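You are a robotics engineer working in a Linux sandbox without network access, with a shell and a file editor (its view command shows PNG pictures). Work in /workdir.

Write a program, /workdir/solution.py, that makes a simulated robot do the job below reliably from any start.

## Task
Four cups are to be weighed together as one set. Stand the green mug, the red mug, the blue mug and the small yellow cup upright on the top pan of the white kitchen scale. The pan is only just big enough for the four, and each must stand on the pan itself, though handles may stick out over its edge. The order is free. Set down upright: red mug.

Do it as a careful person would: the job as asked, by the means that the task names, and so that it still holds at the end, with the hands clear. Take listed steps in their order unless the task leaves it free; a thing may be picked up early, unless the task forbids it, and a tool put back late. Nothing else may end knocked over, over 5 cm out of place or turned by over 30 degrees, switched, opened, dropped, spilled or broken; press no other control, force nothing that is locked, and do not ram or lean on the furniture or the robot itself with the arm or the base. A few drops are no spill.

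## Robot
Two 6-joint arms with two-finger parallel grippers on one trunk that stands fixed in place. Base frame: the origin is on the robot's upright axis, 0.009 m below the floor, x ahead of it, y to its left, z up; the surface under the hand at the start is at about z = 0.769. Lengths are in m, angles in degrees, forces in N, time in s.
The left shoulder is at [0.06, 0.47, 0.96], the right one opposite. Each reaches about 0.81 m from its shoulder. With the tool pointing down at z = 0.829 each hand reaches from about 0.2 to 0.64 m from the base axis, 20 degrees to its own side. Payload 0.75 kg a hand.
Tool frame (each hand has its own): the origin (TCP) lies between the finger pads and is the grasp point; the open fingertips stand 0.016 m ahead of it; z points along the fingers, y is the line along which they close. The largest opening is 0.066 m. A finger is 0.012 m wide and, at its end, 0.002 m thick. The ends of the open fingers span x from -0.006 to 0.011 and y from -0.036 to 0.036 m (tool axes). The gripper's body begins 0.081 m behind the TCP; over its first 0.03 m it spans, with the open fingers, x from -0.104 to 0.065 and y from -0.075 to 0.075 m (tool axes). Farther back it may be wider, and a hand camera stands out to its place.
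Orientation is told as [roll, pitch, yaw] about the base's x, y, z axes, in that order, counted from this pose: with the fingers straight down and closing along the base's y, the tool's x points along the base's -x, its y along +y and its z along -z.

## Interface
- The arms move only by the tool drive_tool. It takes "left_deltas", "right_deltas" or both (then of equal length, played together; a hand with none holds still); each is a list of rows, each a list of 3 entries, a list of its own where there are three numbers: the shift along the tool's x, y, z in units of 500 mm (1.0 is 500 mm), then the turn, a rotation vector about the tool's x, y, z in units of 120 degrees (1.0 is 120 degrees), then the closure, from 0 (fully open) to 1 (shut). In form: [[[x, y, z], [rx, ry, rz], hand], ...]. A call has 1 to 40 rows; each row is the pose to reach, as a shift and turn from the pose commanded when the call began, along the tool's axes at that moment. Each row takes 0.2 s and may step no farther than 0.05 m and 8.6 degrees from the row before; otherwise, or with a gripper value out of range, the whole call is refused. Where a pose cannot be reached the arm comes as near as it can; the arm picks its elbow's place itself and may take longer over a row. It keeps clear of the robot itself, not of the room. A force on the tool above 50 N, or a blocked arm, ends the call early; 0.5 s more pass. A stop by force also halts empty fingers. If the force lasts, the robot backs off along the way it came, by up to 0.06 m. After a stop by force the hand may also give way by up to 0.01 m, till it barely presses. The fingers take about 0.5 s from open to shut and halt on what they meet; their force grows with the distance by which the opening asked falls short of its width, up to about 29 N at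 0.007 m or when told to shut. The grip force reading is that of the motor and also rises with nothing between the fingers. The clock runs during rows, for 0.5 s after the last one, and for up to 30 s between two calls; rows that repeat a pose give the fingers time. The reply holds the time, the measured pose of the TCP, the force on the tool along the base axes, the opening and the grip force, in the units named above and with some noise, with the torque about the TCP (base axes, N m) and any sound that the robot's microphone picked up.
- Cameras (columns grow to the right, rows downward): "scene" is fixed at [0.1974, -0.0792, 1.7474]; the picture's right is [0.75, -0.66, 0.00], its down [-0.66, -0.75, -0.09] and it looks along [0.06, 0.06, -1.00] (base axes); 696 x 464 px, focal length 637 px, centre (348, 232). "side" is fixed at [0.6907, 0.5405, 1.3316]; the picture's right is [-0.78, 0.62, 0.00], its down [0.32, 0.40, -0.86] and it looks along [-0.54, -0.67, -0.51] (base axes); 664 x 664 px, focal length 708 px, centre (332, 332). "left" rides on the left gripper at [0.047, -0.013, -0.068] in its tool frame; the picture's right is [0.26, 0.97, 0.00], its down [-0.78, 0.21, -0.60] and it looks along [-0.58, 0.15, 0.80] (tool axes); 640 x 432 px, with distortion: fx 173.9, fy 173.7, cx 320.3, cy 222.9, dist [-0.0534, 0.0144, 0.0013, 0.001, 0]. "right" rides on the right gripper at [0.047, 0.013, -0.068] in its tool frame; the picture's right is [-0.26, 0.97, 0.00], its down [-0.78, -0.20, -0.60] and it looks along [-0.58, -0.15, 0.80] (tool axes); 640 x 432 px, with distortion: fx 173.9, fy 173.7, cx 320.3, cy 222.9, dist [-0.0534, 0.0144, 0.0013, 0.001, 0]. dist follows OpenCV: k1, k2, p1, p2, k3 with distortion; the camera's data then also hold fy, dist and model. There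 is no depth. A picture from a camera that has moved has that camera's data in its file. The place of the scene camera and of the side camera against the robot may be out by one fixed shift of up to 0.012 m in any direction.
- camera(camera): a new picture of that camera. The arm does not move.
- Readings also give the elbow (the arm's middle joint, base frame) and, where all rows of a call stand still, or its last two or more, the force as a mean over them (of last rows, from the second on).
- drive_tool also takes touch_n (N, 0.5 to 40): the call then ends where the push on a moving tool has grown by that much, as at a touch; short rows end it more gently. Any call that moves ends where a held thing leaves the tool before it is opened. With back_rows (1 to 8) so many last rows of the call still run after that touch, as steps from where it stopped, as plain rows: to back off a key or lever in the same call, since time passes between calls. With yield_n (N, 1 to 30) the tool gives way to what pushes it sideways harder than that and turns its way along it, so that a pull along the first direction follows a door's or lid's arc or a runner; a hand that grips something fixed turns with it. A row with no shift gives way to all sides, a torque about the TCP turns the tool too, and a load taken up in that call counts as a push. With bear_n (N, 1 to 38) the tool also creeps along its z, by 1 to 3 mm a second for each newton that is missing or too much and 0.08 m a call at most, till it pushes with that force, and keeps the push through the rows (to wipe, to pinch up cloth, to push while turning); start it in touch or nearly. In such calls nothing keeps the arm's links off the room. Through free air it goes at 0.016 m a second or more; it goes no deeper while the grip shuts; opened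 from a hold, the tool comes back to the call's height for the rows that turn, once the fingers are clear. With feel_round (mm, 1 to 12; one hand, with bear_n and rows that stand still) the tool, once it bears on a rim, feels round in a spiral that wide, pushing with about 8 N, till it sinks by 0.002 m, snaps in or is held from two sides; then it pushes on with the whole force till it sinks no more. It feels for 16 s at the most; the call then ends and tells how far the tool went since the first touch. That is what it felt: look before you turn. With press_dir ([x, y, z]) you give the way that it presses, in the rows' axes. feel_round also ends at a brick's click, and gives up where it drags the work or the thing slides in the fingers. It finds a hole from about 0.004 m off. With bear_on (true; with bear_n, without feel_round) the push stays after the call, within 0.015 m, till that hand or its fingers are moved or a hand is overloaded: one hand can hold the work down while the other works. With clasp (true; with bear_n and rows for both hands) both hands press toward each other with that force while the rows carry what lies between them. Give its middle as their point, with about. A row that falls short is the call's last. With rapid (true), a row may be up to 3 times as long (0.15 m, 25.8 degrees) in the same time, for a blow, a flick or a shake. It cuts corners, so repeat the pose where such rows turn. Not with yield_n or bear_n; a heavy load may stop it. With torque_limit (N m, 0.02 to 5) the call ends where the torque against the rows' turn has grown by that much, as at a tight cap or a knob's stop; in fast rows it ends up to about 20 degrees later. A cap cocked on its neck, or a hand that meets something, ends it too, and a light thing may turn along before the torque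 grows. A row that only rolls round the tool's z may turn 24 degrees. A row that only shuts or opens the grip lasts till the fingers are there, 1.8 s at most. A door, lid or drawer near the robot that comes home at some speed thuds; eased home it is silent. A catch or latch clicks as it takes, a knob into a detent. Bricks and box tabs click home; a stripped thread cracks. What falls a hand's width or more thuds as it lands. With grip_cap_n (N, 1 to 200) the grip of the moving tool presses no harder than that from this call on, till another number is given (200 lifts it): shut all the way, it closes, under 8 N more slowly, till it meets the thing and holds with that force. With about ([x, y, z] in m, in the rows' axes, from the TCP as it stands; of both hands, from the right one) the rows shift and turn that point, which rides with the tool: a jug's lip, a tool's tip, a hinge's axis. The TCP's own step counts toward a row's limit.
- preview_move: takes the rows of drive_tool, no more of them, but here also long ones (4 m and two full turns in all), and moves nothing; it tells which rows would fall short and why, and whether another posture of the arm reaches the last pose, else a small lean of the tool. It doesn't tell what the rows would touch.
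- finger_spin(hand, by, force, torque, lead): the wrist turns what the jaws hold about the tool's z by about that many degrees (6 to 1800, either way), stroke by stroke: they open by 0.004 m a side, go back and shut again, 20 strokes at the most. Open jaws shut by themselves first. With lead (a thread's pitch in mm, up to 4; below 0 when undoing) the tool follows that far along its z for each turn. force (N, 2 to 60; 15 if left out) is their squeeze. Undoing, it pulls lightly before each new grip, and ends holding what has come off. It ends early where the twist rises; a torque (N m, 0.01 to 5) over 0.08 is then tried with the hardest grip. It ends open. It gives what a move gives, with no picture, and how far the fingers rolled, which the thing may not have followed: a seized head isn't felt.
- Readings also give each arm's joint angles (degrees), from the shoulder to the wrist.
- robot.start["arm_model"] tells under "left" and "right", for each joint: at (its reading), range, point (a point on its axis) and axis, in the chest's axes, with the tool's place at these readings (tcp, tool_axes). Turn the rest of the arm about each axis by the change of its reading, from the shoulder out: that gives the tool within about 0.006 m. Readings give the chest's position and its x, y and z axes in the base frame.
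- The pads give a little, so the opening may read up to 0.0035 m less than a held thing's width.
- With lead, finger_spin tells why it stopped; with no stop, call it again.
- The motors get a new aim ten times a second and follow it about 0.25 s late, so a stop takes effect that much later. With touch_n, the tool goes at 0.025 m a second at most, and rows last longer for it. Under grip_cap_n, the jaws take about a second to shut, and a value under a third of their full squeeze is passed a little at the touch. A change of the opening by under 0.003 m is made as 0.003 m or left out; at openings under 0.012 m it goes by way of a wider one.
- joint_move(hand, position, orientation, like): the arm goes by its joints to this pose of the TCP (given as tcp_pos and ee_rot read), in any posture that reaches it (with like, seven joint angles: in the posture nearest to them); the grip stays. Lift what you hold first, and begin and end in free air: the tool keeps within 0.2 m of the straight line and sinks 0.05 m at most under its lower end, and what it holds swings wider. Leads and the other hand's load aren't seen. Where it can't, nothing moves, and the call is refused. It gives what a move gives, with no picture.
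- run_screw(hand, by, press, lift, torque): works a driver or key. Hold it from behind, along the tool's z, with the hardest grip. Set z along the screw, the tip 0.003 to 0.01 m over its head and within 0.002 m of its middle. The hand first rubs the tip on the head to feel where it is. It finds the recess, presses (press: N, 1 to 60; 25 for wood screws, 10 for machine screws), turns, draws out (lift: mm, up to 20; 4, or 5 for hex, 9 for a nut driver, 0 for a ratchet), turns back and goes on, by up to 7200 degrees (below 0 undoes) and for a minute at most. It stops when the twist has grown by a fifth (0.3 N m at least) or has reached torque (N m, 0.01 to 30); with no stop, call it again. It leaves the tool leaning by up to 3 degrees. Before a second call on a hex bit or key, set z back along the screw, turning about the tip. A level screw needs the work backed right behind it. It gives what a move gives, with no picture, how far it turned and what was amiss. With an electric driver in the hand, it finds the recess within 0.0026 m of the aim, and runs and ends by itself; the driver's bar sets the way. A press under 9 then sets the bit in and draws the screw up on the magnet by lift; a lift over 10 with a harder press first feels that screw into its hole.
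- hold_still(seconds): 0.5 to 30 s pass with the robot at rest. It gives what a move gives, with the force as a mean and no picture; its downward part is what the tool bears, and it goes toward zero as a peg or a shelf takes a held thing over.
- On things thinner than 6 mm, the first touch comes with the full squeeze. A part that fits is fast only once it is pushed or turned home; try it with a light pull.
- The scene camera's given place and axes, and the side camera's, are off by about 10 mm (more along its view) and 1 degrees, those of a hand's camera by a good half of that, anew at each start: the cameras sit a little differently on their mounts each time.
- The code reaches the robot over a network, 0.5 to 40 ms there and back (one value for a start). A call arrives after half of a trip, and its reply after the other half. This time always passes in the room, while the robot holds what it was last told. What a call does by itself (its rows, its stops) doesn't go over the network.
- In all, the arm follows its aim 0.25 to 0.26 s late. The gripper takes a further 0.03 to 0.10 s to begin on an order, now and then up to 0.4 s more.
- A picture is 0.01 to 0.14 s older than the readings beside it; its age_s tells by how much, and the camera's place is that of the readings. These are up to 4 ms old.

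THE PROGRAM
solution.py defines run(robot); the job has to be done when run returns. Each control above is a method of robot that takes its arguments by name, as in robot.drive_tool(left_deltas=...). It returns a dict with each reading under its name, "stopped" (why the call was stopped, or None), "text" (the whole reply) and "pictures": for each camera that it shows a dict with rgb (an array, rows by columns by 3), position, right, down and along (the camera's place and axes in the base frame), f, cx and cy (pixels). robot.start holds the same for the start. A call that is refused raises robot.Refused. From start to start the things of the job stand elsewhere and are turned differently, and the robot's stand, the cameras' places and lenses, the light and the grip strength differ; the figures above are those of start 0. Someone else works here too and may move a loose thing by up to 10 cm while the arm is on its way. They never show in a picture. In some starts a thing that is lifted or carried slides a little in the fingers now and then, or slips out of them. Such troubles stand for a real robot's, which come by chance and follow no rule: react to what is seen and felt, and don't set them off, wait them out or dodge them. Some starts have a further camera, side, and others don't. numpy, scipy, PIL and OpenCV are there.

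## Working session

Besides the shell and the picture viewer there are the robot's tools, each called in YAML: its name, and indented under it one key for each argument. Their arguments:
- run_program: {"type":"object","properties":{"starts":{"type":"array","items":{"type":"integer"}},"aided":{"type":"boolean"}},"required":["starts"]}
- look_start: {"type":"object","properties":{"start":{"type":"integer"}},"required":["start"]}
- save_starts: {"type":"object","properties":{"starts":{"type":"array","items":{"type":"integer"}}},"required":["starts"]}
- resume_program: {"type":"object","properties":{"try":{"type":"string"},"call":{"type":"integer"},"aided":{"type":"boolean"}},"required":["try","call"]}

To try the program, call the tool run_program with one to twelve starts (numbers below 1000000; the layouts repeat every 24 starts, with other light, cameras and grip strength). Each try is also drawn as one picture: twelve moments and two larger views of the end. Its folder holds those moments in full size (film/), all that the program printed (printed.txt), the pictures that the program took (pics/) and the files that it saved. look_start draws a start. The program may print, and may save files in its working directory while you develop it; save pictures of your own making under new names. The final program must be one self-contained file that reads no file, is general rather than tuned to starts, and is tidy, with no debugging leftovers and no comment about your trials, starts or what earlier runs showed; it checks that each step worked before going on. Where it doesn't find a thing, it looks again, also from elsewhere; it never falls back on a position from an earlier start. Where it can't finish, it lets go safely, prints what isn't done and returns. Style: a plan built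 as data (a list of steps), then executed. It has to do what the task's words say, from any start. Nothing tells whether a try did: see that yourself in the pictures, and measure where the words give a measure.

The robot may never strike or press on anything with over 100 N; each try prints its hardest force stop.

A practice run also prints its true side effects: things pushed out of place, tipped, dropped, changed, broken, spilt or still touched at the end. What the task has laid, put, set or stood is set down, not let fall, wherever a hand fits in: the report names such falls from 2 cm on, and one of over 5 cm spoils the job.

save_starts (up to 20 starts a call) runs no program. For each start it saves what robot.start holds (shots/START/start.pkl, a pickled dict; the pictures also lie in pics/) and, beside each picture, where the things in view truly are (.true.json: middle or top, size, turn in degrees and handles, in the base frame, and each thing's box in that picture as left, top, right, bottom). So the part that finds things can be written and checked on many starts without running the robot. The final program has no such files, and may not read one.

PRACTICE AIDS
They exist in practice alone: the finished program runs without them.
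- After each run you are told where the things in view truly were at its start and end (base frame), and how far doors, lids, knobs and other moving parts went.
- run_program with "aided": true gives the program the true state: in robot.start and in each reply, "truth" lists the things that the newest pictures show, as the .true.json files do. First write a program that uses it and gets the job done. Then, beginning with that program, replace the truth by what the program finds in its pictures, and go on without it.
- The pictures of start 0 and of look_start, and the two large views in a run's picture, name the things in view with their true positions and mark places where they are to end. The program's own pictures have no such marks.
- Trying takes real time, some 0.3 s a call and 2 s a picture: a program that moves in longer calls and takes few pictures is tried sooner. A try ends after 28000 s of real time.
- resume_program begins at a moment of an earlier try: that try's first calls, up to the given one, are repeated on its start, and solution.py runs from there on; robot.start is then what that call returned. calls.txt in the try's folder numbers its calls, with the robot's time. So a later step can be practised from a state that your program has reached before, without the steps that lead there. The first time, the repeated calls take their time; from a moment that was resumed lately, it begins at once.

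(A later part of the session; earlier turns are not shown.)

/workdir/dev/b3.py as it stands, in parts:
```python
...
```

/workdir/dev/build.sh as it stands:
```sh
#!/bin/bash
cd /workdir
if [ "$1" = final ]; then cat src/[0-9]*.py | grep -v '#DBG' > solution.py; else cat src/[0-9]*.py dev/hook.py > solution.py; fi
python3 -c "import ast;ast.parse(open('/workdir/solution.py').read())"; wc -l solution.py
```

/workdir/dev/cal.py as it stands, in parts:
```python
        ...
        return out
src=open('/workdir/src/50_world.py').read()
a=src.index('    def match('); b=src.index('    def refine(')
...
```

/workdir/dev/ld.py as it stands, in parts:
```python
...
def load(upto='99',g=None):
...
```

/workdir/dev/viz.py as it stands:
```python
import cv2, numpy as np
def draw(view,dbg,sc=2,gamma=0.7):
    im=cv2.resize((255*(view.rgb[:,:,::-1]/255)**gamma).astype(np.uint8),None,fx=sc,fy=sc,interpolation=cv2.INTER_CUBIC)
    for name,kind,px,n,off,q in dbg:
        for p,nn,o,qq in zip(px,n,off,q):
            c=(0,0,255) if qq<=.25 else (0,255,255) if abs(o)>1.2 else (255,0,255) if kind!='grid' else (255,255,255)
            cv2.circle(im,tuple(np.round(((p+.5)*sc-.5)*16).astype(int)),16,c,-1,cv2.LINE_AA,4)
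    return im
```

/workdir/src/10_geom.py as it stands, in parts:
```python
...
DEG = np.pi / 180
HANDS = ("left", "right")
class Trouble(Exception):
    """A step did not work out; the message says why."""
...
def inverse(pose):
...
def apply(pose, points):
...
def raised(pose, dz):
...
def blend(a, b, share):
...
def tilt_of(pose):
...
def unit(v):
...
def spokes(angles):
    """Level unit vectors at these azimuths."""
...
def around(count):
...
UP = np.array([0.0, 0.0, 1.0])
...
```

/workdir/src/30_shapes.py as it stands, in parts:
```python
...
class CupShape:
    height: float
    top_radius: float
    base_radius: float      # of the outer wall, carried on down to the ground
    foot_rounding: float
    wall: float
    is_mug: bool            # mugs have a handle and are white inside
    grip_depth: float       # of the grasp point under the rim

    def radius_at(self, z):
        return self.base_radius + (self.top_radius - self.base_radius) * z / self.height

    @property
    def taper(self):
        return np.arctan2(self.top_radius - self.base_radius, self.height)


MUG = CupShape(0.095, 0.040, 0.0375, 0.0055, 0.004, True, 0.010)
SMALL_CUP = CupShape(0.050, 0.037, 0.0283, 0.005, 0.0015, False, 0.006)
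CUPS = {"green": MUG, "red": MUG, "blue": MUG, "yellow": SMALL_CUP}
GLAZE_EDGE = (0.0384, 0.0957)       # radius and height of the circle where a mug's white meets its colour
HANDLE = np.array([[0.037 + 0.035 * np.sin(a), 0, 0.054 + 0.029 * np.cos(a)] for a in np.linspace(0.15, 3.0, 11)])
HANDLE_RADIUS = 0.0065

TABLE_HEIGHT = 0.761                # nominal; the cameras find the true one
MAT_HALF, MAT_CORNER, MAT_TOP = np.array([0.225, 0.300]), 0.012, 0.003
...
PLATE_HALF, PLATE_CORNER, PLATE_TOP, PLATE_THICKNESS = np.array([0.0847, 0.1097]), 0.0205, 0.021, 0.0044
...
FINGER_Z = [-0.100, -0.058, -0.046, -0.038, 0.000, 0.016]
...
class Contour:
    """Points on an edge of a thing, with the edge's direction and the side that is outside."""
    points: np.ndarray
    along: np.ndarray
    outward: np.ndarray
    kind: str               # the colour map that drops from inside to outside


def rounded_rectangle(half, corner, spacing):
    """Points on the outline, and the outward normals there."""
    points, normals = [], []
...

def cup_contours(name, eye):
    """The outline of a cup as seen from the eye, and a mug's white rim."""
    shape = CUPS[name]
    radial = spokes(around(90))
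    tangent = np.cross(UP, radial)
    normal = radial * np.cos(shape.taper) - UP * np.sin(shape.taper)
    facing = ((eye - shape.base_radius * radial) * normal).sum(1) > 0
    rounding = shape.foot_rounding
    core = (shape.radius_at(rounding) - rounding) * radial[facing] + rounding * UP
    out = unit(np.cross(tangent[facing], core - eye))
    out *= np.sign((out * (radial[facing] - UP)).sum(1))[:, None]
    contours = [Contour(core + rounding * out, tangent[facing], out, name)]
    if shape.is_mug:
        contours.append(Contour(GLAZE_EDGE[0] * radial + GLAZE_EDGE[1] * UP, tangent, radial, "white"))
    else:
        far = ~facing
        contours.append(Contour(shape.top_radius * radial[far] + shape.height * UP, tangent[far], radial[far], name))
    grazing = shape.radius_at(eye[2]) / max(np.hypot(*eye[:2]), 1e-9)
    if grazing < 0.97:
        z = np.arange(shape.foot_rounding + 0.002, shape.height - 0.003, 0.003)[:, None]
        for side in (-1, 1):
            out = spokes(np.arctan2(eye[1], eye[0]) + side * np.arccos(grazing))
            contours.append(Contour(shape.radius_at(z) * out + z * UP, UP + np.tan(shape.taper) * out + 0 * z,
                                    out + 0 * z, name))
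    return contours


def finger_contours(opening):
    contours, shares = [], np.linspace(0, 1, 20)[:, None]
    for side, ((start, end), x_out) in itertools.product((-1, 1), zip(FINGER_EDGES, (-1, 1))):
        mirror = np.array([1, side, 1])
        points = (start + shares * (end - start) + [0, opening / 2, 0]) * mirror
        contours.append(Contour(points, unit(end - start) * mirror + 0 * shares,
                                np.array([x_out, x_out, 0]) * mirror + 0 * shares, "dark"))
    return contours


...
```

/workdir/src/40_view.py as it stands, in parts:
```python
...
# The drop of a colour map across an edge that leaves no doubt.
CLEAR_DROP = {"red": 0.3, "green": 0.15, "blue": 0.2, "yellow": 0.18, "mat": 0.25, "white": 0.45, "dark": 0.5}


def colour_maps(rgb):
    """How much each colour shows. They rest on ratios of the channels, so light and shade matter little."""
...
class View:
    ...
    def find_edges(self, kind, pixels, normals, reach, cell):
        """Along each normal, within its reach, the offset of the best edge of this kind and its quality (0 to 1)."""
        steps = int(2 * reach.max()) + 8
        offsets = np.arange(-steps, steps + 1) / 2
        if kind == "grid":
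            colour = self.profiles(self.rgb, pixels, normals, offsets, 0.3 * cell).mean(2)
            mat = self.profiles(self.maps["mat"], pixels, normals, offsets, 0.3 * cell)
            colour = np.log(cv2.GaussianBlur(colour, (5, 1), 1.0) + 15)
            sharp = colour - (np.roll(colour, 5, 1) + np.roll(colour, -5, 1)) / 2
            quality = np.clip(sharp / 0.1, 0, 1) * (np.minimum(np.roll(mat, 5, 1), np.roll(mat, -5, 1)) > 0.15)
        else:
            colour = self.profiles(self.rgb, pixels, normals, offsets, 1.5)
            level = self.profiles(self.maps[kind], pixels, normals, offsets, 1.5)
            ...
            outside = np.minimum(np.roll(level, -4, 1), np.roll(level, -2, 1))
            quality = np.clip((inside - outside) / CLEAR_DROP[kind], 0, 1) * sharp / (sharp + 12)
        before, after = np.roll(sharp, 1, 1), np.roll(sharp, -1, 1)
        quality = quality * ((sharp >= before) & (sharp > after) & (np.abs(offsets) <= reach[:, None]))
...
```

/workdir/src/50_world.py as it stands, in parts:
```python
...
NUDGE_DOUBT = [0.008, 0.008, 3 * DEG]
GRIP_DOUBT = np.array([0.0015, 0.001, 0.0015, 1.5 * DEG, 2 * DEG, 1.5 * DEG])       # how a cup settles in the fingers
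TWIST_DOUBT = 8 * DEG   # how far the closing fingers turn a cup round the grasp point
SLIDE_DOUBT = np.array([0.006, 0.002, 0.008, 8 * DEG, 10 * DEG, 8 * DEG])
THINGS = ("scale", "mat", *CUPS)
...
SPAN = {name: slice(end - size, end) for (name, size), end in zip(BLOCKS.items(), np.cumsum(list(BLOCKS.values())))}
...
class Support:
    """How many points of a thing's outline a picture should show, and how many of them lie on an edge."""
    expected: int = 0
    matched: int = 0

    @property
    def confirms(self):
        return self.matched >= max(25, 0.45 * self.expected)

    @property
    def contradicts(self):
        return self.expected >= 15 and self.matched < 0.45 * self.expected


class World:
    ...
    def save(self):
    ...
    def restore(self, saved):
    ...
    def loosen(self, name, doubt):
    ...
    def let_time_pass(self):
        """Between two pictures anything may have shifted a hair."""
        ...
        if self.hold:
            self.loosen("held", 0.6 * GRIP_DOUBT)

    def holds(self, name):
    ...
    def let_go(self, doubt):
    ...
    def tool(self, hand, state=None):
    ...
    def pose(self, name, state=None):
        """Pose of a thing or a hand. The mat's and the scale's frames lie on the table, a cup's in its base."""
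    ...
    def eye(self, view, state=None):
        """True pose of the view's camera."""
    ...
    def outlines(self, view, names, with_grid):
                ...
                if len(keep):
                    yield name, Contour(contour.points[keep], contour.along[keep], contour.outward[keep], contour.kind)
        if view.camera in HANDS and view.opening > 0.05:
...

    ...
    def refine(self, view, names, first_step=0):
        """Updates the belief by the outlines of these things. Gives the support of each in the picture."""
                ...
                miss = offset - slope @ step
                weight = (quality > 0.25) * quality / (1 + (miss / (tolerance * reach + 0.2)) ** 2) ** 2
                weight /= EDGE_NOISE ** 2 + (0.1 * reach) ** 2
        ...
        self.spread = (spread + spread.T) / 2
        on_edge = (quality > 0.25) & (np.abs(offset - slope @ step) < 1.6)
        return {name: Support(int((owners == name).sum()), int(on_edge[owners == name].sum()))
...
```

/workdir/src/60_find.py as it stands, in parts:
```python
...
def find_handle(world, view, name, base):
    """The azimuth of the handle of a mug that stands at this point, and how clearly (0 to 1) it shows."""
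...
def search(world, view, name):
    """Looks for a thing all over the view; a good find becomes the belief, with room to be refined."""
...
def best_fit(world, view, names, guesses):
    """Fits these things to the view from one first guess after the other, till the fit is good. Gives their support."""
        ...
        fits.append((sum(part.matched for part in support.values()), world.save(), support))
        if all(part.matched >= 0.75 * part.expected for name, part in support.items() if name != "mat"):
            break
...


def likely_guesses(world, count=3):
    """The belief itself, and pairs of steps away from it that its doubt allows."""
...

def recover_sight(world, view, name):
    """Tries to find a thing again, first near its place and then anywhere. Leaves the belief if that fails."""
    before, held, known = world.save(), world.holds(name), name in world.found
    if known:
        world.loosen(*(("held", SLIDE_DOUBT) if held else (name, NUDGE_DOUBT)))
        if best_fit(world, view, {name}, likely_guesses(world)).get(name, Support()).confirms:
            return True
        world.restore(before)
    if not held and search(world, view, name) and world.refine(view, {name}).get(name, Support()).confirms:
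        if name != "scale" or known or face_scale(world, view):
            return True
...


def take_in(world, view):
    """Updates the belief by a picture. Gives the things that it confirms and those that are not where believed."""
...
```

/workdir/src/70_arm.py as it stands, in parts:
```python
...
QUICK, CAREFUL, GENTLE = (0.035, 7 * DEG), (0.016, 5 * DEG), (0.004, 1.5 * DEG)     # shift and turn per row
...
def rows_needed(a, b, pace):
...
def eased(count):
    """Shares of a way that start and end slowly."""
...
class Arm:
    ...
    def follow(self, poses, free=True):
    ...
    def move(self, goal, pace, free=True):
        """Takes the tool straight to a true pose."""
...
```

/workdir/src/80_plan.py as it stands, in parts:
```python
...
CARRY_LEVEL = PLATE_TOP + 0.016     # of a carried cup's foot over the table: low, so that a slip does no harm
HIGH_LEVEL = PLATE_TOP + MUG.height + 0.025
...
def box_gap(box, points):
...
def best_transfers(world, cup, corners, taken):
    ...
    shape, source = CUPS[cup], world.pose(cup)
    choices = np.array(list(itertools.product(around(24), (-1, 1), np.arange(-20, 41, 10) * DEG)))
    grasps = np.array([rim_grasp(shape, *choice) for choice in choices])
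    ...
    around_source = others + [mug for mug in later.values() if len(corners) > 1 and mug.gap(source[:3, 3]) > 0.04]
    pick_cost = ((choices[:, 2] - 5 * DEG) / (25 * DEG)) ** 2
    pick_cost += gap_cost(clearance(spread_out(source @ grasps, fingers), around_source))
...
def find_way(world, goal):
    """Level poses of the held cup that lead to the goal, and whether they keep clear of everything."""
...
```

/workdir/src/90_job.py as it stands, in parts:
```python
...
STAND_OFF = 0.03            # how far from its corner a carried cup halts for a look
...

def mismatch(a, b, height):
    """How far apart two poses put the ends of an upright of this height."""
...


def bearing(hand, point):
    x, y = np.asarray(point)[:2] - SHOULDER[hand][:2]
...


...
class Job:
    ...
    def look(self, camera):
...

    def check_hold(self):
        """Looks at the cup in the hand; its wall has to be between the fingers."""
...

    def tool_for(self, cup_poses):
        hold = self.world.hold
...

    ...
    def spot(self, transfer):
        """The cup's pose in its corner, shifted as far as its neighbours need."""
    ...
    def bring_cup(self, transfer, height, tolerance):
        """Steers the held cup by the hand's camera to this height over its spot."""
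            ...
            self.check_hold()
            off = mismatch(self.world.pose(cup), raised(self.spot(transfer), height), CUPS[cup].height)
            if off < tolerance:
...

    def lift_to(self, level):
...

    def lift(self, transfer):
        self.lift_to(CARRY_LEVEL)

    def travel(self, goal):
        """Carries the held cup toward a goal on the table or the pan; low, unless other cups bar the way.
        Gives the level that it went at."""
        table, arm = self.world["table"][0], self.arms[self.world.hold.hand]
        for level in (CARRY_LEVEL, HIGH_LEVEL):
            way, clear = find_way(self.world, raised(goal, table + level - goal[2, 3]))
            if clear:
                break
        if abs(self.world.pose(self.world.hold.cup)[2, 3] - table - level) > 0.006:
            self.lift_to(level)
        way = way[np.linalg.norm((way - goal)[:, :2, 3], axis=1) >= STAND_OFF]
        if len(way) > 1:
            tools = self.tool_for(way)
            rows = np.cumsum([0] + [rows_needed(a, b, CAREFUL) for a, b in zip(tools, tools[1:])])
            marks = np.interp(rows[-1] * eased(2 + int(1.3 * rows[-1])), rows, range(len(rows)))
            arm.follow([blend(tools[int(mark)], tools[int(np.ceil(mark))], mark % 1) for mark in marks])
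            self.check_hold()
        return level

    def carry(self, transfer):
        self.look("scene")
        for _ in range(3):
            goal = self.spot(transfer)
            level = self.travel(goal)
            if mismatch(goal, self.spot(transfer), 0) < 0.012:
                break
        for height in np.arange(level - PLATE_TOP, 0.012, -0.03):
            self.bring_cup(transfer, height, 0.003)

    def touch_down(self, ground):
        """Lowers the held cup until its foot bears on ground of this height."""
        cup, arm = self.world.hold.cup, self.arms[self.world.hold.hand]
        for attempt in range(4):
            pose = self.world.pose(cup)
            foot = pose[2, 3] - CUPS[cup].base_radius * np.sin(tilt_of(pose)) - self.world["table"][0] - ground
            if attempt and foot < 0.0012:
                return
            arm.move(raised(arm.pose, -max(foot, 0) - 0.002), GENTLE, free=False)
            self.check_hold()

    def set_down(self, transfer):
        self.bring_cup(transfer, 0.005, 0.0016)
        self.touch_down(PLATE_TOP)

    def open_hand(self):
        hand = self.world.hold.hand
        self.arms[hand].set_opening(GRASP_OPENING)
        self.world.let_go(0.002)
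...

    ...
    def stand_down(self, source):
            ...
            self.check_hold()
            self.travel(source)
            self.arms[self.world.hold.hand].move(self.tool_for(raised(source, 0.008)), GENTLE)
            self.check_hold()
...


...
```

View /tmp/m.png

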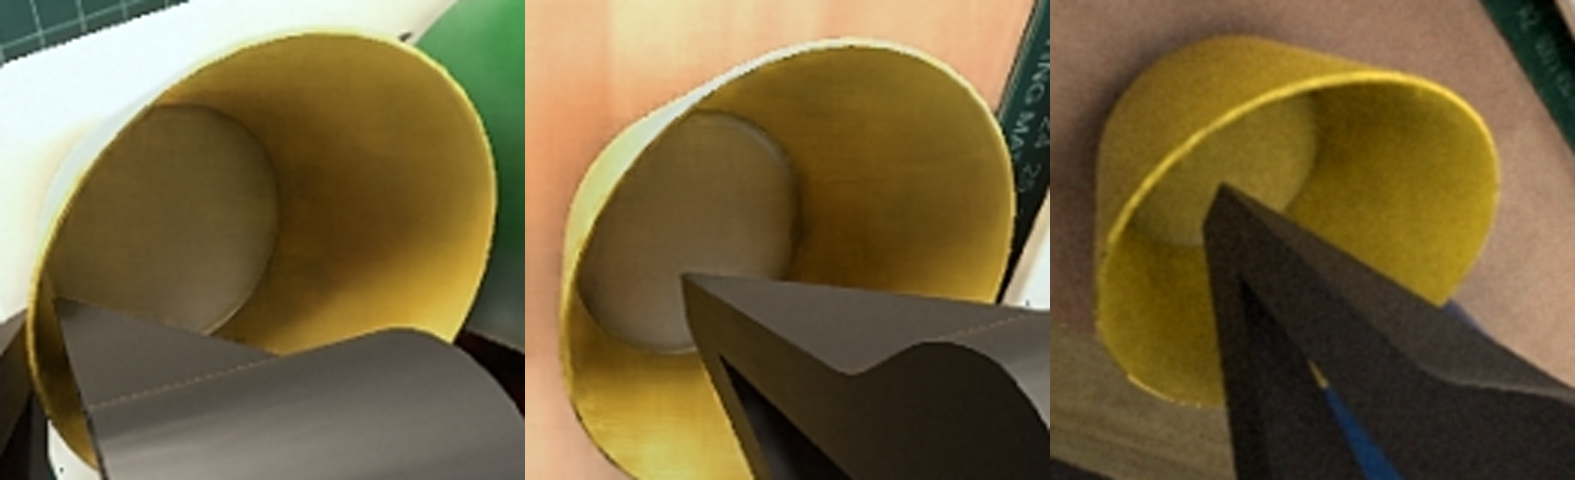

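```bash
cd /workdir; export OMP_NUM_THREADS=1; cat > dev/ed.py <<'EOF'
def sub(f,a,b):
    s=open(f).read(); assert s.count(a)==1,(f,a,s.count(a)); open(f,'w').write(s.replace(a,b))
def between(f,a,b,new):
    s=open(f).read(); i=s.index(a); j=s.index(b,i) if b else len(s); open(f,'w').write(s[:i]+new+s[j:])
EOF
python3 - <<'EOF'
import sys; sys.path.insert(0,'dev')
from ed import *
f='src/30_shapes.py'
between(f,'def cup_contours','def finger_contours','''def ring_contour(radial, radius, height, rounding, eye, kind):
    """The outer outline of a ring with a round section, at these azimuths."""
    core, tangent = radius * radial + height * UP, np.cross(UP, radial)
    out = unit(np.cross(tangent, core - eye))
    out *= np.sign((out * radial).sum(1))[:, None]
    return Contour(core + rounding * out, tangent, out, kind)


def cup_contours(name, eye):
    """The outline of a cup as seen from the eye, and a mug's white rim."""
    shape, radial = CUPS[name], spokes(around(90))
    normal = radial * np.cos(shape.taper) - UP * np.sin(shape.taper)
    frontal = (unit(eye - shape.radius_at(shape.height / 2) * radial - shape.height / 2 * UP) * normal).sum(1)
    mirrors = frontal.max() < MIRROR_VIEW and np.linalg.norm(eye - shape.height * UP) < 0.2
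    facing = (frontal > 0) & (not mirrors)
    lip = ring_contour(radial, shape.top_radius - shape.wall / 2, shape.lip_level, shape.wall / 2, eye, name)
    contours = [ring_contour(radial[facing], shape.radius_at(shape.foot_rounding) - shape.foot_rounding,
                             shape.foot_rounding, shape.foot_rounding, eye, name)]
    lip_shows = ~facing
    if shape.is_mug:
        glaze = ring_contour(radial, *GLAZE_EDGE, 0.0, eye, "white")
        lip_shows &= ((lip.points - glaze.points) * lip.outward).sum(1) > 0.011 * np.linalg.norm(lip.points - eye, axis=1)
        contours.append(glaze)
    contours.append(lip.part(lip_shows))
    grazing = shape.radius_at(eye[2]) / max(np.hypot(*eye[:2]), 1e-9)
    if grazing < 0.97 and not mirrors:
        z = np.arange(shape.foot_rounding + 0.002, shape.height - 0.003, 0.004)[:, None]
        for side in (-1, 1):
            out = spokes(np.arctan2(eye[1], eye[0]) + side * np.arccos(grazing))
            contours.append(Contour(shape.radius_at(z) * out + z * UP, UP + np.tan(shape.taper) * out + 0 * z,
                                    out + 0 * z, name))
    return contours


''')
sub(f,'''    kind: str               # the colour map that drops from inside to outside
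''','''    kind: str               # the colour map that drops from inside to outside

    def part(self, keep):
        return Contour(self.points[keep], self.along[keep], self.outward[keep], self.kind)
''')
sub(f,'''    wall: float
''','''    wall: float
    lip_level: float        # of the middle of the rounded lip
''')
sub(f,"0.0055, 0.004, True, 0.010)","0.0055, 0.004, 0.0937, True, 0.016)")
sub(f,"0.005, 0.0015, False, 0.006)","0.005, 0.0015, 0.0495, False, 0.008)")
sub(f,"HANDLE_RADIUS = 0.0065\n","HANDLE_RADIUS = 0.0065\nMIRROR_VIEW = 0.22                  # sine of the angle under which a glossy wall mirrors the table and shows no colour\n")
f='src/50_world.py'
sub(f,"yield name, Contour(contour.points[keep], contour.along[keep], contour.outward[keep], contour.kind)","yield name, contour.part(keep)")
sub(f,"weight = (quality > 0.25) * quality /","weight = (quality > FAINT_EDGE) * quality /")
between(f,"        on_edge = (quality > 0.25)",None,'''        on_edge = np.abs(offset - slope @ step) < 1.6
        matched = on_edge & (quality > CLEAR_EDGE)
        counts = matched | ~(on_edge & (quality > FAINT_EDGE))
        return {name: Support(int(counts[owners == name].sum()), int(matched[owners == name].sum()))
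                for name in set(owners.tolist())}

''')
sub(f,"SLIDE_DOUBT = np.array([0.006, 0.002, 0.008,","SLIDE_DOUBT = np.array([0.006, 0.002, 0.012,")
sub(f,'''self.loosen("held", 0.6 * GRIP_DOUBT)''','''self.loosen("held", (0.6 if CUPS[self.hold.cup].is_mug else 0.3) * GRIP_DOUBT)''')
f='src/40_view.py'
sub(f,'''"dark": 0.5}
''','''"dark": 0.5}
# An edge's quality: over the first it shows the right colour; over the second it only helps a fit and proves nothing.
CLEAR_EDGE, FAINT_EDGE = 0.25, 0.1
''')
sub(f,'''            quality = np.clip((inside - outside) / CLEAR_DROP[kind], 0, 1) * sharp / (sharp + 12)
''','''            least = CLEAR_EDGE * (kind in CUPS) * (reach[:, None] < 5)
            quality = np.clip((inside - outside) / CLEAR_DROP[kind], least, 1) * sharp / (sharp + 12)
''')
f='src/60_find.py'
sub(f,'''def recover_sight(world, view, name):
    """Tries to find a thing again, first near its place and then anywhere. Leaves the belief if that fails."""
    before, held, known = world.save(), world.holds(name), name in world.found
    if known:
        world.loosen(*(("held", SLIDE_DOUBT) if held else (name, NUDGE_DOUBT)))
        if best_fit(world, view, {name}, likely_guesses(world)).get(name, Support()).confirms:
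            return True
        world.restore(before)
    if not held and search(world, view, name) and world.refine(view, {name}).get(name, Support()).confirms:
''','''def recover_sight(world, view, name):
    """Tries to find a thing again, first near its place and then anywhere. Leaves the belief if that fails."""
    before, known = world.save(), name in world.found
    if known:
        world.loosen(name, NUDGE_DOUBT)
        if best_fit(world, view, {name}, likely_guesses(world)).get(name, Support()).confirms:
            return True
        world.restore(before)
    if search(world, view, name) and world.refine(view, {name}).get(name, Support()).confirms:
''')
between(f,'def take_in',None,'''def fit_held_cup(world, view, names):
    """Fits these things and the held cup, which has either kept its place in the fingers or slid."""
    cup, before = world.hold.cup, world.save()
    support = best_fit(world, view, names | {cup}, likely_guesses(world))
    kept = support.get(cup, Support())
    if kept.matched < 0.9 * kept.expected:
        belief = world.save()
        world.restore(before)
        world.loosen("held", SLIDE_DOUBT)
        down = np.zeros(len(world.state))
        down[SPAN["held"]][:3] = -UP @ world.tool(view.camera)[:3, :3]
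        trial = best_fit(world, view, names | {cup}, [0.01 * down, 0.02 * down, *likely_guesses(world, 2)])
        if trial.get(cup, Support()).share > kept.share + 0.12 and trial[cup].confirms:
            return trial
        world.restore(belief)
    return support


def fit_things(world, view, names):
    if world.hold and world.hold.hand == view.camera:
        return fit_held_cup(world, view, names)
    return best_fit(world, view, names, likely_guesses(world))


def take_in(world, view):
    """Updates the belief by a picture. Gives the things that it confirms and those that are not where believed."""
    world.let_time_pass()
    before = world.save()
    loose = [name for name in THINGS if not world.holds(name) and (name != "mat" or view.camera not in HANDS)]
    names = {name for name in world.found if not world.holds(name)}
    support = fit_things(world, view, names)
    suspects = [name for name in loose if name not in names or support.get(name, Support()).contradicts]
    if names & set(suspects):
        world.restore(before)
        support = fit_things(world, view, names - set(suspects))
    confirmed = {name for name in THINGS if support.get(name, Support()).confirms}
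    confirmed |= {name for name in suspects if recover_sight(world, view, name)}
    if view.camera not in HANDS:
        for name in confirmed & set(CUPS):
            if CUPS[name].is_mug:
                yaw, clarity = find_handle(world, view, name, world.pose(name)[:3, 3])
                if clarity > 0.3:
                    world[name][2] = yaw
    return confirmed, set(suspects) - confirmed

''')
sub('src/50_world.py','''    @property
    def confirms(self):''','''    @property
    def share(self):
        return self.matched / max(self.expected, 1)

    @property
    def confirms(self):''')
sub(f,'''if all(part.matched >= 0.75 * part.expected for name, part in support.items() if name != "mat"):''','''if all(part.share > 0.75 for name, part in support.items() if name != "mat" and part.expected > 30):''')
sub(f,"if kept.matched < 0.9 * kept.expected:","if kept.share < 0.85:")
EOF
cat >> dev/rp.py <<'EOF'
    if '-r' in sys.argv:
        res={}
        for r in R:
            if r[1]!='scene' and r[2]:
                for k,v in r[8].items():
                    if k[0]==r[2]: res.setdefault(k,[]).extend(v)
        for k,v in sorted(res.items()): print(k,len(v),round(np.mean(v),2),round(np.std(v),2))
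EOF
python3 dev/rp.py 'runs/00[78]*' -m -r | cut -c1-170 | head -60
```

```text
557 looks; mean time 0.56
green 56 mean [ 0.1 -0.2  0.7 -0.1 96.4] sd [0.9 0.8 1.1 0.5 3.1] max [  2.6   1.7   5.8   1.  100. ] min support 88.0
red 78 mean [ 0.1 -0.3  1.5 -0.2 96.1] sd [1.5 1.  1.7 1.  6.3] max [  8.6   5.9  11.8   7.4 100. ] min support 54.0
blue 50 mean [-0.1 -0.2  0.5 -0.  89.9] sd [1.  0.7 0.9 0.8 8.2] max [  4.2   1.6   3.    3.6 100. ] min support 60.0
yellow 61 mean [ 0.4 -0.1  0.5 -0.1 97.8] sd [0.8 0.9 0.9 1.2 2.9] max [  2.7   2.3   3.9   3.9 100. ] min support 87.0
007_start0/v004.pkl right held None miss {'red': (5, 79)} {}
007_start0/v011.pkl right held red miss {} {'red': ([8.6, 5.9, 11.8], np.float64(-7.4))}
007_start0/v013.pkl right held red miss {} {'red': ([60.9, 18.1, 43.7], np.float64(1.6))}
007_start0/v014.pkl right held red miss {} {'red': ([60.9, 17.9, 44.1], np.float64(1.6))}
007_start0/v023.pkl right held red miss {'scale': (6, 24)} {'red': ([55.2, 17.1, 44.4], np.float64(-1.6))}
007_start0/v024.pkl right held red miss {'scale': (2, 17)} {'red': ([50.1, 16.8, 34.4], np.float64(0.0))}
007_start0/v077.pkl left held green miss {} {'green': ([-0.3, -0.2, 5.8], np.float64(-0.4))}
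008_start1/v004.pkl right held None miss {'green': (5, 85)} {}
008_start1/v037.pkl right held yellow miss {} {'yellow': ([-0.1, 1.7, -2.5], np.float64(3.9))}
008_start2/v022.pkl left held None miss {'green': (8, 21)} {}
008_start2/v026.pkl scene held yellow miss {'green': (34, 146)} {}
008_start3/v007.pkl right held red miss {} {'red': ([4.1, -0.2, 5.9], np.float64(-0.6))}
008_start3/v035.pkl right held red miss {} {'red': ([-0.7, -0.9, 5.1], np.float64(-0.2))}
008_start4/v004.pkl right held None miss {'red': (3, 117)} {}
008_start5/v042.pkl right held blue miss {} {'blue': ([4.2, -0.8, -1.4], np.float64(3.6))}
008_start5/v065.pkl left held yellow miss {'blue': (14, 32)} {}
008_start5/v066.pkl left held yellow miss {'blue': (20, 48)} {}
008_start5/v067.pkl left held None miss {'blue': (9, 23)} {}
008_start6/v026.pkl scene held green miss {'yellow': (27, 78)} {}
('blue', 'blue') 104 -0.05 0.21
('blue', 'white') 50 -0.03 0.14
('green', 'green') 110 0.03 0.28
('green', 'white') 56 -0.04 0.07
('red', 'red') 188 0.03 0.29
('red', 'white') 82 -0.05 0.08
('yellow', 'yellow') 113 -0.05 0.24
```

```bash
cd /workdir; python3 - <<'EOF'
import sys; sys.path.insert(0,'dev')
from ed import *
f='src/80_plan.py'
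sub(f,"pick_cost = ((choices[:, 2] - 5 * DEG) / (25 * DEG)) ** 2","pick_cost = ((choices[:, 2] - shape.best_lean) / (20 * DEG)) ** 2")
sub(f,"np.arange(-20, 41, 10) * DEG","np.arange(-15, 36, 10) * DEG")
f='src/30_shapes.py'
sub(f,"""    grip_depth: float       # of the grasp point under the rim
""","""    grip_depth: float       # of the grasp point under the rim
    best_lean: float        # of the hand, so that its camera sees the wall
""")
sub(f,"True, 0.016)","True, 0.016, 15 * DEG)")
sub(f,"False, 0.008)","False, 0.008, 22 * DEG)")
f='src/90_job.py'
between(f,"    def lift(self, transfer):","    def carry(self, transfer):",'''    def lift(self, transfer):
        self.lift_to(CARRY_LEVEL)
        if self.grip_depth() < CUPS[transfer.cup].grip_depth - 0.008:
            raise Trouble(f"the {transfer.cup} cup has slid in the fingers")

    def next_leg(self, way):
        """The part of a way up to the next halt for a look: before the scale's edge, or before the end."""
        gone = np.cumsum(np.linalg.norm(np.diff(way[:, :3, 3], axis=0, prepend=way[:1, :3, 3]), axis=1))
        off_plate = box_gap(np.array([-PLATE_HALF, PLATE_HALF]), (inverse(self.world.pose("scale")) @ way)[:, :2, 3])
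        near_plate = off_plate < MUG.top_radius + 0.012
        halts = gone > gone[-1] - STAND_OFF
        if (gone[~near_plate] > STAND_OFF).any() and not near_plate[0]:
            halts |= near_plate
        return way[:np.argmax(halts)]

    def travel(self, goal):
        """Carries the held cup toward a goal on the table or the pan; low, unless other cups bar the way.
        Gives the level that it went at."""
        table, arm = self.world["table"][0], self.arms[self.world.hold.hand]
        for _ in range(4):
            for level in (CARRY_LEVEL, HIGH_LEVEL):
                way, clear = find_way(self.world, raised(goal(), table + level - goal()[2, 3]))
                if clear:
                    break
            if abs(self.world.pose(self.world.hold.cup)[2, 3] - table - level) > 0.008:
                self.lift_to(level)
            leg = self.next_leg(way)
            if len(leg) > 1:
                tools = self.tool_for(leg)
                rows = np.cumsum([0] + [rows_needed(a, b, CAREFUL) for a, b in zip(tools, tools[1:])])
                marks = np.interp(rows[-1] * eased(2 + int(1.3 * rows[-1])), rows, range(len(rows)))
                arm.follow([blend(tools[int(mark)], tools[int(np.ceil(mark))], mark % 1) for mark in marks])
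                self.check_hold()
            if np.linalg.norm((self.world.pose(self.world.hold.cup) - goal())[:2, 3]) < 1.8 * STAND_OFF:
                return level
        raise Trouble(f"the {self.world.hold.cup} cup does not get to its place")

''')
between(f,"    def carry(self, transfer):","    def open_hand",'''    def carry(self, transfer):
        self.look("scene")
        level = self.travel(lambda: self.spot(transfer))
        for height in np.arange(level - PLATE_TOP, 0.012, -0.03):
            self.bring_cup(transfer, height, 0.004)

    def foot_height(self):
        """Of the held cup's lowest point over the table."""
        pose = self.world.pose(self.world.hold.cup)
        return pose[2, 3] - CUPS[self.world.hold.cup].base_radius * np.sin(tilt_of(pose)) - self.world["table"][0]

    def touch_down(self, ground):
        """Lowers the held cup until its foot bears on ground of this height."""
        arm = self.arms[self.world.hold.hand]
        for _ in range(4):
            before = self.foot_height() - ground
            arm.move(raised(arm.pose, -max(before, 0) - 0.002), GENTLE, free=False)
            self.check_hold()
            after = self.foot_height() - ground
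            if after < 0.0015 or before - 0.001 < after < 0.004:
                return
        raise Trouble(f"the {self.world.hold.cup} cup does not come down")

    def set_down(self, transfer):
        self.bring_cup(transfer, 0.008, 0.0018)
        self.touch_down(PLATE_TOP)

''')
sub(f,"            self.travel(source)\n","            self.travel(lambda: source)\n")
between(f,"    def check_hold(self):","    def tool_for",'''    def grip_depth(self):
        """How far the grasp point lies under the held cup's rim."""
        hold = self.world.hold
        return CUPS[hold.cup].height - (inverse(self.world.pose(hold.cup)) @ self.world.tool(hold.hand))[2, 3]

    def check_hold(self):
        """Looks at the cup in the hand; its wall has to be between the fingers."""
        cup, hand = self.world.hold.cup, self.world.hold.hand
        seen = cup in self.look(hand) or cup in self.look(hand)
        x, y, z = (inverse(self.world.pose(cup)) @ self.world.tool(hand))[:3, 3]
        if not seen or self.grip_depth() < -FINGER_Z[-1] or abs(np.hypot(x, y) - CUPS[cup].radius_at(z)) > 0.012:
            self.world.let_go(0.015)
            raise Trouble(f"the {cup} cup is no longer in the hand")

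''')
sub(f,"off = mismatch(self.world.pose(cup), raised(self.spot(transfer), height), CUPS[cup].height)","off = mismatch(self.world.pose(cup), raised(self.spot(transfer), height), CUPS[cup].height, 0.5)")
between(f,"def mismatch","def bearing",'''def mismatch(a, b, height, weight_of_z=1.0):
    """How far apart two poses put the ends of an upright of this height."""
    ends = [0 * UP, height * UP]
    return np.linalg.norm((apply(a, ends) - apply(b, ends)) * (1, 1, weight_of_z), axis=1).max()


''')
EOF
cat > dev/sm.py <<'EOF'
"""summary of runs from the traces: sm.py 'runs/009*'"""
import re,glob,sys,pickle,numpy as np
sys.path.insert(0,'dev')
for d in sorted(glob.glob(sys.argv[1]),key=lambda d:(d.split('_')[0],int(d.split('start')[1]))):
    try: L=open(d+'/trace.txt').read().split('\n')
    except OSError: continue
    fs=sorted(glob.glob(d+'/v*.pkl')); tr=pickle.load(open(fs[-1],'rb'))['truth'] or []
    seen={}
    for f in fs:
        for t in pickle.load(open(f,'rb'))['truth'] or []:
            if t['name']=='kitchen scale pan': sc=t
    out=[]
    for t in tr:
        if 'mug' in t['name'] or t['name']=='weighing cup':
            a=np.radians(t['yaw']); p=np.array(t['centre'][:2])-(0.018*np.array([np.cos(a),np.sin(a)]) if 'mug' in t['name'] else 0)-sc['top'][:2]
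            a=np.radians(sc['yaw']); out.append(f"({1e3*(p[0]*np.cos(a)+p[1]*np.sin(a)):.0f},{1e3*(-p[0]*np.sin(a)+p[1]*np.cos(a)):.0f},{1e3*(t['foot_top_z'][0]-sc['top'][2]):.0f}|{t['tilt']}){t['name'][0]}")
    ops=[float(m[1]) for l,n in zip(L,L[1:]) if l.startswith('lift') for m in [re.search(r'op=(\S+)',n)] if m]
    print(d[5:],len(fs),'looks',' '.join(out),'op',[round(o*1e3,1) for o in ops],'cost',[l.split()[-1] for l in L if l.startswith('approach')])
EOF
dev/build.sh
```

```text
1633 solution.py
```

run_program:
  starts: [0,1,3,5,7,8]
  aided: true

```text
start 0: the program ran to its end; ended at 248 s after 144 calls; force stops 0; side effects: none; picture: runs/009_start0/film.png
truly, at the start (base frame, m): weighing cup middle [0.325, -0.025, 0.794], turned 3.0 degrees; kitchen scale pan top [0.487, -0.036, 0.79], turned 5.0 degrees; rinsing mug middle [0.342, -0.155, 0.817], turned -85.0 degrees; mug middle [0.355, -0.304, 0.817], turned -85.0 degrees; mug middle [0.314, 0.17, 0.817], turned 95.0 degrees; kitchen scale middle [0.489, -0.054, 0.781], turned 5.0 degrees; kitchen scale tare button middle [0.551, -0.134, 0.791], slid to -0.0 (shut 0.0, open 0.002); cutting mat middle [0.622, -0.032, 0.771], turned -85.0 degrees; plastic lump middle [0.646, -0.011, 0.777]; white bowl middle [0.681, 0.099, 0.803], turned -85.0 degrees; green bowl middle [0.674, -0.158, 0.803], turned -85.0 degrees
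truly, at the end (base frame, m): weighing cup middle [0.526, 0.01, 0.815], turned 24.0 degrees; kitchen scale pan top [0.487, -0.036, 0.79], turned 5.0 degrees; rinsing mug middle [0.441, -0.093, 0.838], turned -117.0 degrees; mug middle [0.548, -0.084, 0.838], turned -37.0 degrees; mug middle [0.431, 0.019, 0.838], turned 128.0 degrees
truly, parts that move: kitchen scale tare button slides from 0 (shut) to 2 (open) mm: -0 at the start, -0 to -0 on the way, -0 at the end
Planning anew: the blue cup has been moved
All four cups stand on the pan.

start 1: the program ran to its end; ended at 256 s after 146 calls; force stops 0; side effects: none; picture: runs/009_start1/film.png
truly, at the start (base frame, m): weighing cup middle [0.534, -0.442, 0.784], turned 41.0 degrees; kitchen scale pan top [0.573, -0.628, 0.78], turned -49.0 degrees; rinsing mug middle [0.391, -0.581, 0.807], turned -139.0 degrees; mug middle [0.278, -0.68, 0.807], turned -139.0 degrees; mug middle [0.637, -0.367, 0.807], turned 41.0 degrees; kitchen scale middle [0.56, -0.64, 0.771], turned -49.0 degrees
truly, at the end (base frame, m): weighing cup middle [0.575, -0.57, 0.805], turned 7.0 degrees; kitchen scale pan top [0.573, -0.628, 0.78], turned -49.0 degrees; rinsing mug middle [0.499, -0.623, 0.828], turned 176.0 degrees; mug middle [0.569, -0.705, 0.828], turned -94.0 degrees; mug middle [0.65, -0.634, 0.828], turned -4.0 degrees
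truly, parts that move: kitchen scale tare button slides from 0 (shut) to 2 (open) mm: -0 at the start, -0 to -0 on the way, -0 at the end
Planning anew: the yellow cup has been moved
All four cups stand on the pan.

start 3: the program ran to its end; ended at 272 s after 152 calls; force stops 0; side effects: none; picture: runs/009_start3/film.png
truly, at the start (base frame, m): weighing cup middle [0.266, 0.03, 0.779], turned -84.0 degrees; kitchen scale pan top [0.426, -0.004, 0.775], turned 6.0 degrees; rinsing mug middle [0.292, -0.134, 0.801], turned -83.0 degrees; mug middle [0.3, -0.276, 0.801], turned -84.0 degrees; mug middle [0.247, 0.197, 0.801], turned 96.0 degrees; kitchen scale tare button middle [0.492, -0.101, 0.776], slid to -0.0 (shut 0.0, open 0.002); kitchen scale middle [0.428, -0.022, 0.766], turned 6.0 degrees; green bowl middle [0.615, -0.121, 0.787], turned -84.0 degrees; white bowl middle [0.615, 0.135, 0.787], turned -84.0 degrees; cutting mat middle [0.561, 0.003, 0.755], turned -84.0 degrees; plastic lump middle [0.584, 0.025, 0.762]; ball-ended modelling tool middle [0.682, -0.234, 0.761], turned 24.0 degrees; ceramic tile middle [0.62, -0.392, 0.757], turned -79.0 degrees
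truly, at the end (base frame, m): weighing cup middle [0.381, 0.032, 0.8], turned -154.0 degrees; kitchen scale pan top [0.426, -0.004, 0.775], turned 6.0 degrees; rinsing mug middle [0.379, -0.063, 0.822], turned -129.0 degrees; mug middle [0.487, -0.049, 0.822], turned -38.0 degrees; mug middle [0.47, 0.059, 0.822], turned 68.0 degrees; slotted spoon middle [0.583, 0.585, 0.765], turned 11.0 degrees; probe thermometer middle [0.572, -0.629, 0.762], turned -84.0 degrees
truly, parts that move: kitchen scale tare button slides from 0 (shut) to 2 (open) mm: -0 at the start, -0 to -0 on the way, -0 at the end; thermometer button slides from 0 (shut) to 2 (open) mm: -0 at the start, -0 to -0 on the way, -0 at the end
Planning anew: the right hand does not see the red cup
All four cups stand on the pan.

start 5: the program ran to its end; ended at 221 s after 126 calls; force stops 0; side effects: none; picture: runs/009_start5/film.png
truly, at the start (base frame, m): weighing cup middle [0.241, -0.047, 0.777], turned -97.0 degrees; kitchen scale pan top [0.389, -0.116, 0.773], turned -7.0 degrees; rinsing mug middle [0.223, -0.204, 0.799], turned -97.0 degrees; mug middle [0.226, -0.356, 0.799], turned -98.0 degrees; mug middle [0.26, 0.12, 0.799], turned 83.0 degrees; kitchen scale middle [0.387, -0.134, 0.764], turned -7.0 degrees; ceramic tile middle [0.492, -0.539, 0.755], turned -92.0 degrees; kitchen scale tare button middle [0.432, -0.226, 0.774], slid to -0.0 (shut 0.0, open 0.002); white bowl middle [0.606, -0.023, 0.785], turned -97.0 degrees; cutting mat middle [0.523, -0.14, 0.753], turned -97.0 degrees; plastic lump middle [0.55, -0.124, 0.76]; green bowl middle [0.548, -0.273, 0.785], turned -97.0 degrees; ball-ended modelling tool middle [0.588, -0.399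, 0.759], turned 12.0 degrees; thermometer button middle [0.401, -0.673, 0.768], slid to -0.0 (shut 0.0, open 0.002); probe thermometer middle [0.392, -0.758, 0.76], turned -97.0 degrees; plastic roller middle [0.717, 0.004, 0.768], turned -105.0 degrees
truly, at the end (base frame, m): weighing cup middle [0.355, -0.069, 0.798], turned -73.0 degrees; kitchen scale pan top [0.389, -0.116, 0.773], turned -6.0 degrees; rinsing mug middle [0.33, -0.161, 0.82], turned -143.0 degrees; mug middle [0.436, -0.177, 0.82], turned -54.0 degrees; mug middle [0.45, -0.065, 0.82], turned 45.0 degrees; probe thermometer middle [0.392, -0.758, 0.76], turned -97.0 degrees; heat gun switch middle [0.463, -0.797, 0.814], slid to 0.0 (shut 0.0, open 0.01); heat gun middle [0.461, -0.809, 0.781], turned 83.0 degrees; ceramic tile middle [0.492, -0.539, 0.755], turned -92.0 degrees
truly, parts that move: kitchen scale tare button slides from 0 (shut) to 2 (open) mm: -0 at the start, -0 to -0 on the way, -0 at the end; thermometer button slides from 0 (shut) to 2 (open) mm: -0 at the start, -0 to -0 on the way, -0 at the end; heat gun switch slides from 0 (shut) to 10 (open) mm: 0 at the start, 0 to 0 on the way, 0 at the end
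All four cups stand on the pan.

start 7: the program ran to its end; ended at 212 s after 122 calls; force stops 0; side effects: none; picture: runs/009_start7/film.png
truly, at the start (base frame, m): weighing cup middle [0.401, 0.576, 0.785], turned -40.0 degrees; kitchen scale pan top [0.54, 0.662, 0.78], turned 50.0 degrees; rinsing mug middle [0.522, 0.475, 0.807], turned -40.0 degrees; mug middle [0.638, 0.38, 0.807], turned -40.0 degrees; mug middle [0.259, 0.656, 0.807], turned -40.0 degrees; kitchen scale middle [0.554, 0.651, 0.771], turned 50.0 degrees; kitchen scale tare button middle [0.655, 0.638, 0.782], slid to -0.0 (shut 0.0, open 0.002)
truly, at the end (base frame, m): weighing cup middle [0.534, 0.721, 0.806], turned 10.0 degrees; kitchen scale pan top [0.54, 0.662, 0.78], turned 50.0 degrees; rinsing mug middle [0.547, 0.586, 0.828], turned -82.0 degrees; mug middle [0.615, 0.67, 0.828], turned 6.0 degrees; mug middle [0.464, 0.653, 0.828], turned -172.0 degrees
truly, parts that move: kitchen scale tare button slides from 0 (shut) to 2 (open) mm: -0 at the start, -0 to -0 on the way, -0 at the end
All four cups stand on the pan.

start 8: the program ran to its end; ended at 243 s after 132 calls; force stops 0; side effects: none; picture: runs/009_start8/film.png
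truly, at the start (base frame, m): weighing cup middle [0.29, 0.135, 0.794], turned 1.0 degrees; kitchen scale pan top [0.458, 0.032, 0.789], turned 1.0 degrees; rinsing mug middle [0.304, -0.076, 0.816], turned -89.0 degrees; mug middle [0.306, -0.226, 0.816], turned -89.0 degrees; mug middle [0.3, 0.25, 0.816], turned 91.0 degrees; kitchen scale middle [0.458, 0.014, 0.78], turned 1.0 degrees; kitchen scale tare button middle [0.514, -0.071, 0.791], slid to -0.0 (shut 0.0, open 0.002); green bowl middle [0.635, -0.104, 0.802], turned -89.0 degrees; cutting mat middle [0.593, 0.026, 0.77], turned -89.0 degrees; plastic lump middle [0.618, 0.045, 0.777]; ball-ended modelling tool middle [0.691, -0.223, 0.776], turned 19.0 degrees; ceramic tile middle [0.614, -0.374, 0.772], turned -84.0 degrees; white bowl middle [0.661, 0.152, 0.802], turned -89.0 degrees
truly, at the end (base frame, m): weighing cup middle [0.416, 0.075, 0.815], turned -13.0 degrees; kitchen scale pan top [0.458, 0.032, 0.789], turned 1.0 degrees; rinsing mug middle [0.405, -0.022, 0.837], turned -138.0 degrees; mug middle [0.511, -0.023, 0.837], turned -59.0 degrees; mug middle [0.511, 0.088, 0.837], turned 48.0 degrees; probe thermometer middle [0.542, -0.605, 0.776], turned -89.0 degrees; heat gun middle [0.617, -0.646, 0.798], turned 91.0 degrees
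truly, parts that move: kitchen scale tare button slides from 0 (shut) to 2 (open) mm: -0 at the start, -0 to -0 on the way, -0 at the end; thermometer button slides from 0 (shut) to 2 (open) mm: -0 at the start, -0 to -0 on the way, -0 at the end
All four cups stand on the pan.
```

```bash
cd /workdir; python3 dev/sm.py 'runs/009*'; python3 dev/b3.py 'runs/009*' | tail -4; cat > dev/hz.py <<'EOF'
"""held state at the end of each hold"""
import re,glob,sys,numpy as np
for f in sorted(glob.glob(sys.argv[1]+'/trace.txt')):
    out=[];H=[]
    for l in list(open(f))+['approach x']:
        w=l.split()
        if w and w[0]=='approach':
            if H: H=np.array(H); out.append(f"{cup[0]}:tw{H[0,5]:.0f} dz{np.ptp(H[:,2]):.0f} dry{np.ptp(H[:,4]):.0f} n{len(H)}")
            H=[]; cup=w[1]
        m=re.search(r'v\d+ [lr] .*held=\[(.*?)\]',l)
        if m: H.append(np.array(m[1].split(),float))
    print(f.split('/')[1],' | '.join(out))
EOF
python3 dev/hz.py 'runs/00[89]*'
```

```text
009_start0 69 looks (43,42,0|0)w (-41,-38,0|0)r (43,-41,0|0)m (-41,45,0|0)m op [5.2, 3.6, 4.4, 4.0] cost ['0.0', '0.0', '0.0', '0.1', '0.2']
009_start1 70 looks (-42,40,0|0)w (-40,-40,0|0)r (43,-41,0|0)m (42,41,0|0)m op [4.3, 5.5, 4.1, 3.9] cost ['0.0', '0.0', '0.0', '0.0', '0.0']
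009_start3 73 looks (-41,41,0|0)w (-40,-41,0|0)r (43,-39,0|0)m (42,42,0|0)m op [3.8, 4.9, 4.9, 2.3] cost ['0.0', '0.0', '0.2', '0.1', '0.6']
009_start5 61 looks (-39,43,0|0)w (-41,-39,0|0)r (41,-42,0|0)m (44,43,0|0)m op [3.7, 4.8, 5.1, 3.1] cost ['0.0', '0.0', '0.2', '1.5']
009_start7 59 looks (41,43,0|0)w (-42,-41,0|0)r (41,-40,0|0)m (-42,40,0|0)m op [3.1, 4.3, 5.5, 4.7] cost ['0.0', '0.0', '0.3', '0.1']
009_start8 64 looks (-41,44,0|0)w (-40,-41,0|0)r (43,-40,0|0)m (42,42,0|0)m op [4.4, 4.1, 3.7, 5.2] cost ['0.1', '0.2', '0.0', '0.1']
red [ 0.  -0.4  1. ] [0.5 0.3 0.5]
yellow [-0.  -0.2  0.5] [0.5 0.4 0.2]
blue [-0.1 -0.2  0.5] [0.5 0.9 0.4]
green [-0.4 -0.2  0.5] [0.6 0.5 0.7]
008_start1 g:tw0 dz0 dry0 n7 | r:tw0 dz1 dry0 n7 | y:tw2 dz1 dry1 n9
008_start2 r:tw1 dz0 dry0 n10 | y:tw-8 dz0 dry1 n9 | b:tw2 dz0 dry0 n6 | g:tw-3 dz0 dry0 n7
008_start3 r:tw-2 dz14 dry6 n15 | r:tw1 dz0 dry0 n1 | r:tw0 dz7 dry3 n8 | g:tw6 dz3 dry2 n12 | b:tw3 dz1 dry1 n11 | y:tw-6 dz2 dry1 n7
008_start4 r:tw1 dz0 dry0 n8 | y:tw2 dz1 dry2 n11 | b:tw2 dz1 dry0 n10 | g:tw-4 dz1 dry0 n8
008_start5 r:tw-2 dz0 dry2 n2 | r:tw1 dz1 dry0 n7 | g:tw1 dz0 dry1 n6 | b:tw-0 dz0 dry4 n7 | y:tw-1 dz1 dry2 n8
008_start6 r:tw1 dz0 dry1 n9 | g:tw2 dz1 dry0 n7 | b:tw-2 dz0 dry0 n9 | y:tw-1 dz1 dry3 n10
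009_start0 r:tw-1 dz2 dry4 n10 | y:tw-0 dz0 dry0 n7 | b:tw-4 dz0 dry0 n6 | g:tw1 dz0 dry0 n7
009_start1 g:tw-1 dz0 dry0 n7 | r:tw0 dz1 dry0 n7 | y:tw2 dz1 dry1 n10 | b:tw-4 dz1 dry0 n7
009_start3 r:tw2 dz0 dry0 n11 | g:tw1 dz2 dry4 n11 | b:tw3 dz0 dry1 n7 | y:tw-0 dz0 dry3 n6
009_start5 r:tw-2 dz0 dry0 n7 | g:tw0 dz2 dry4 n8 | b:tw-1 dz0 dry0 n6 | y:tw0 dz0 dry1 n7
009_start7 y:tw-3 dz0 dry1 n8 | r:tw-3 dz1 dry0 n7 | g:tw-0 dz1 dry0 n7 | b:tw-4 dz0 dry0 n6
009_start8 g:tw-1 dz0 dry0 n7 | r:tw4 dz0 dry0 n7 | y:tw2 dz1 dry1 n7 | b:tw-0 dz1 dry3 n7
```

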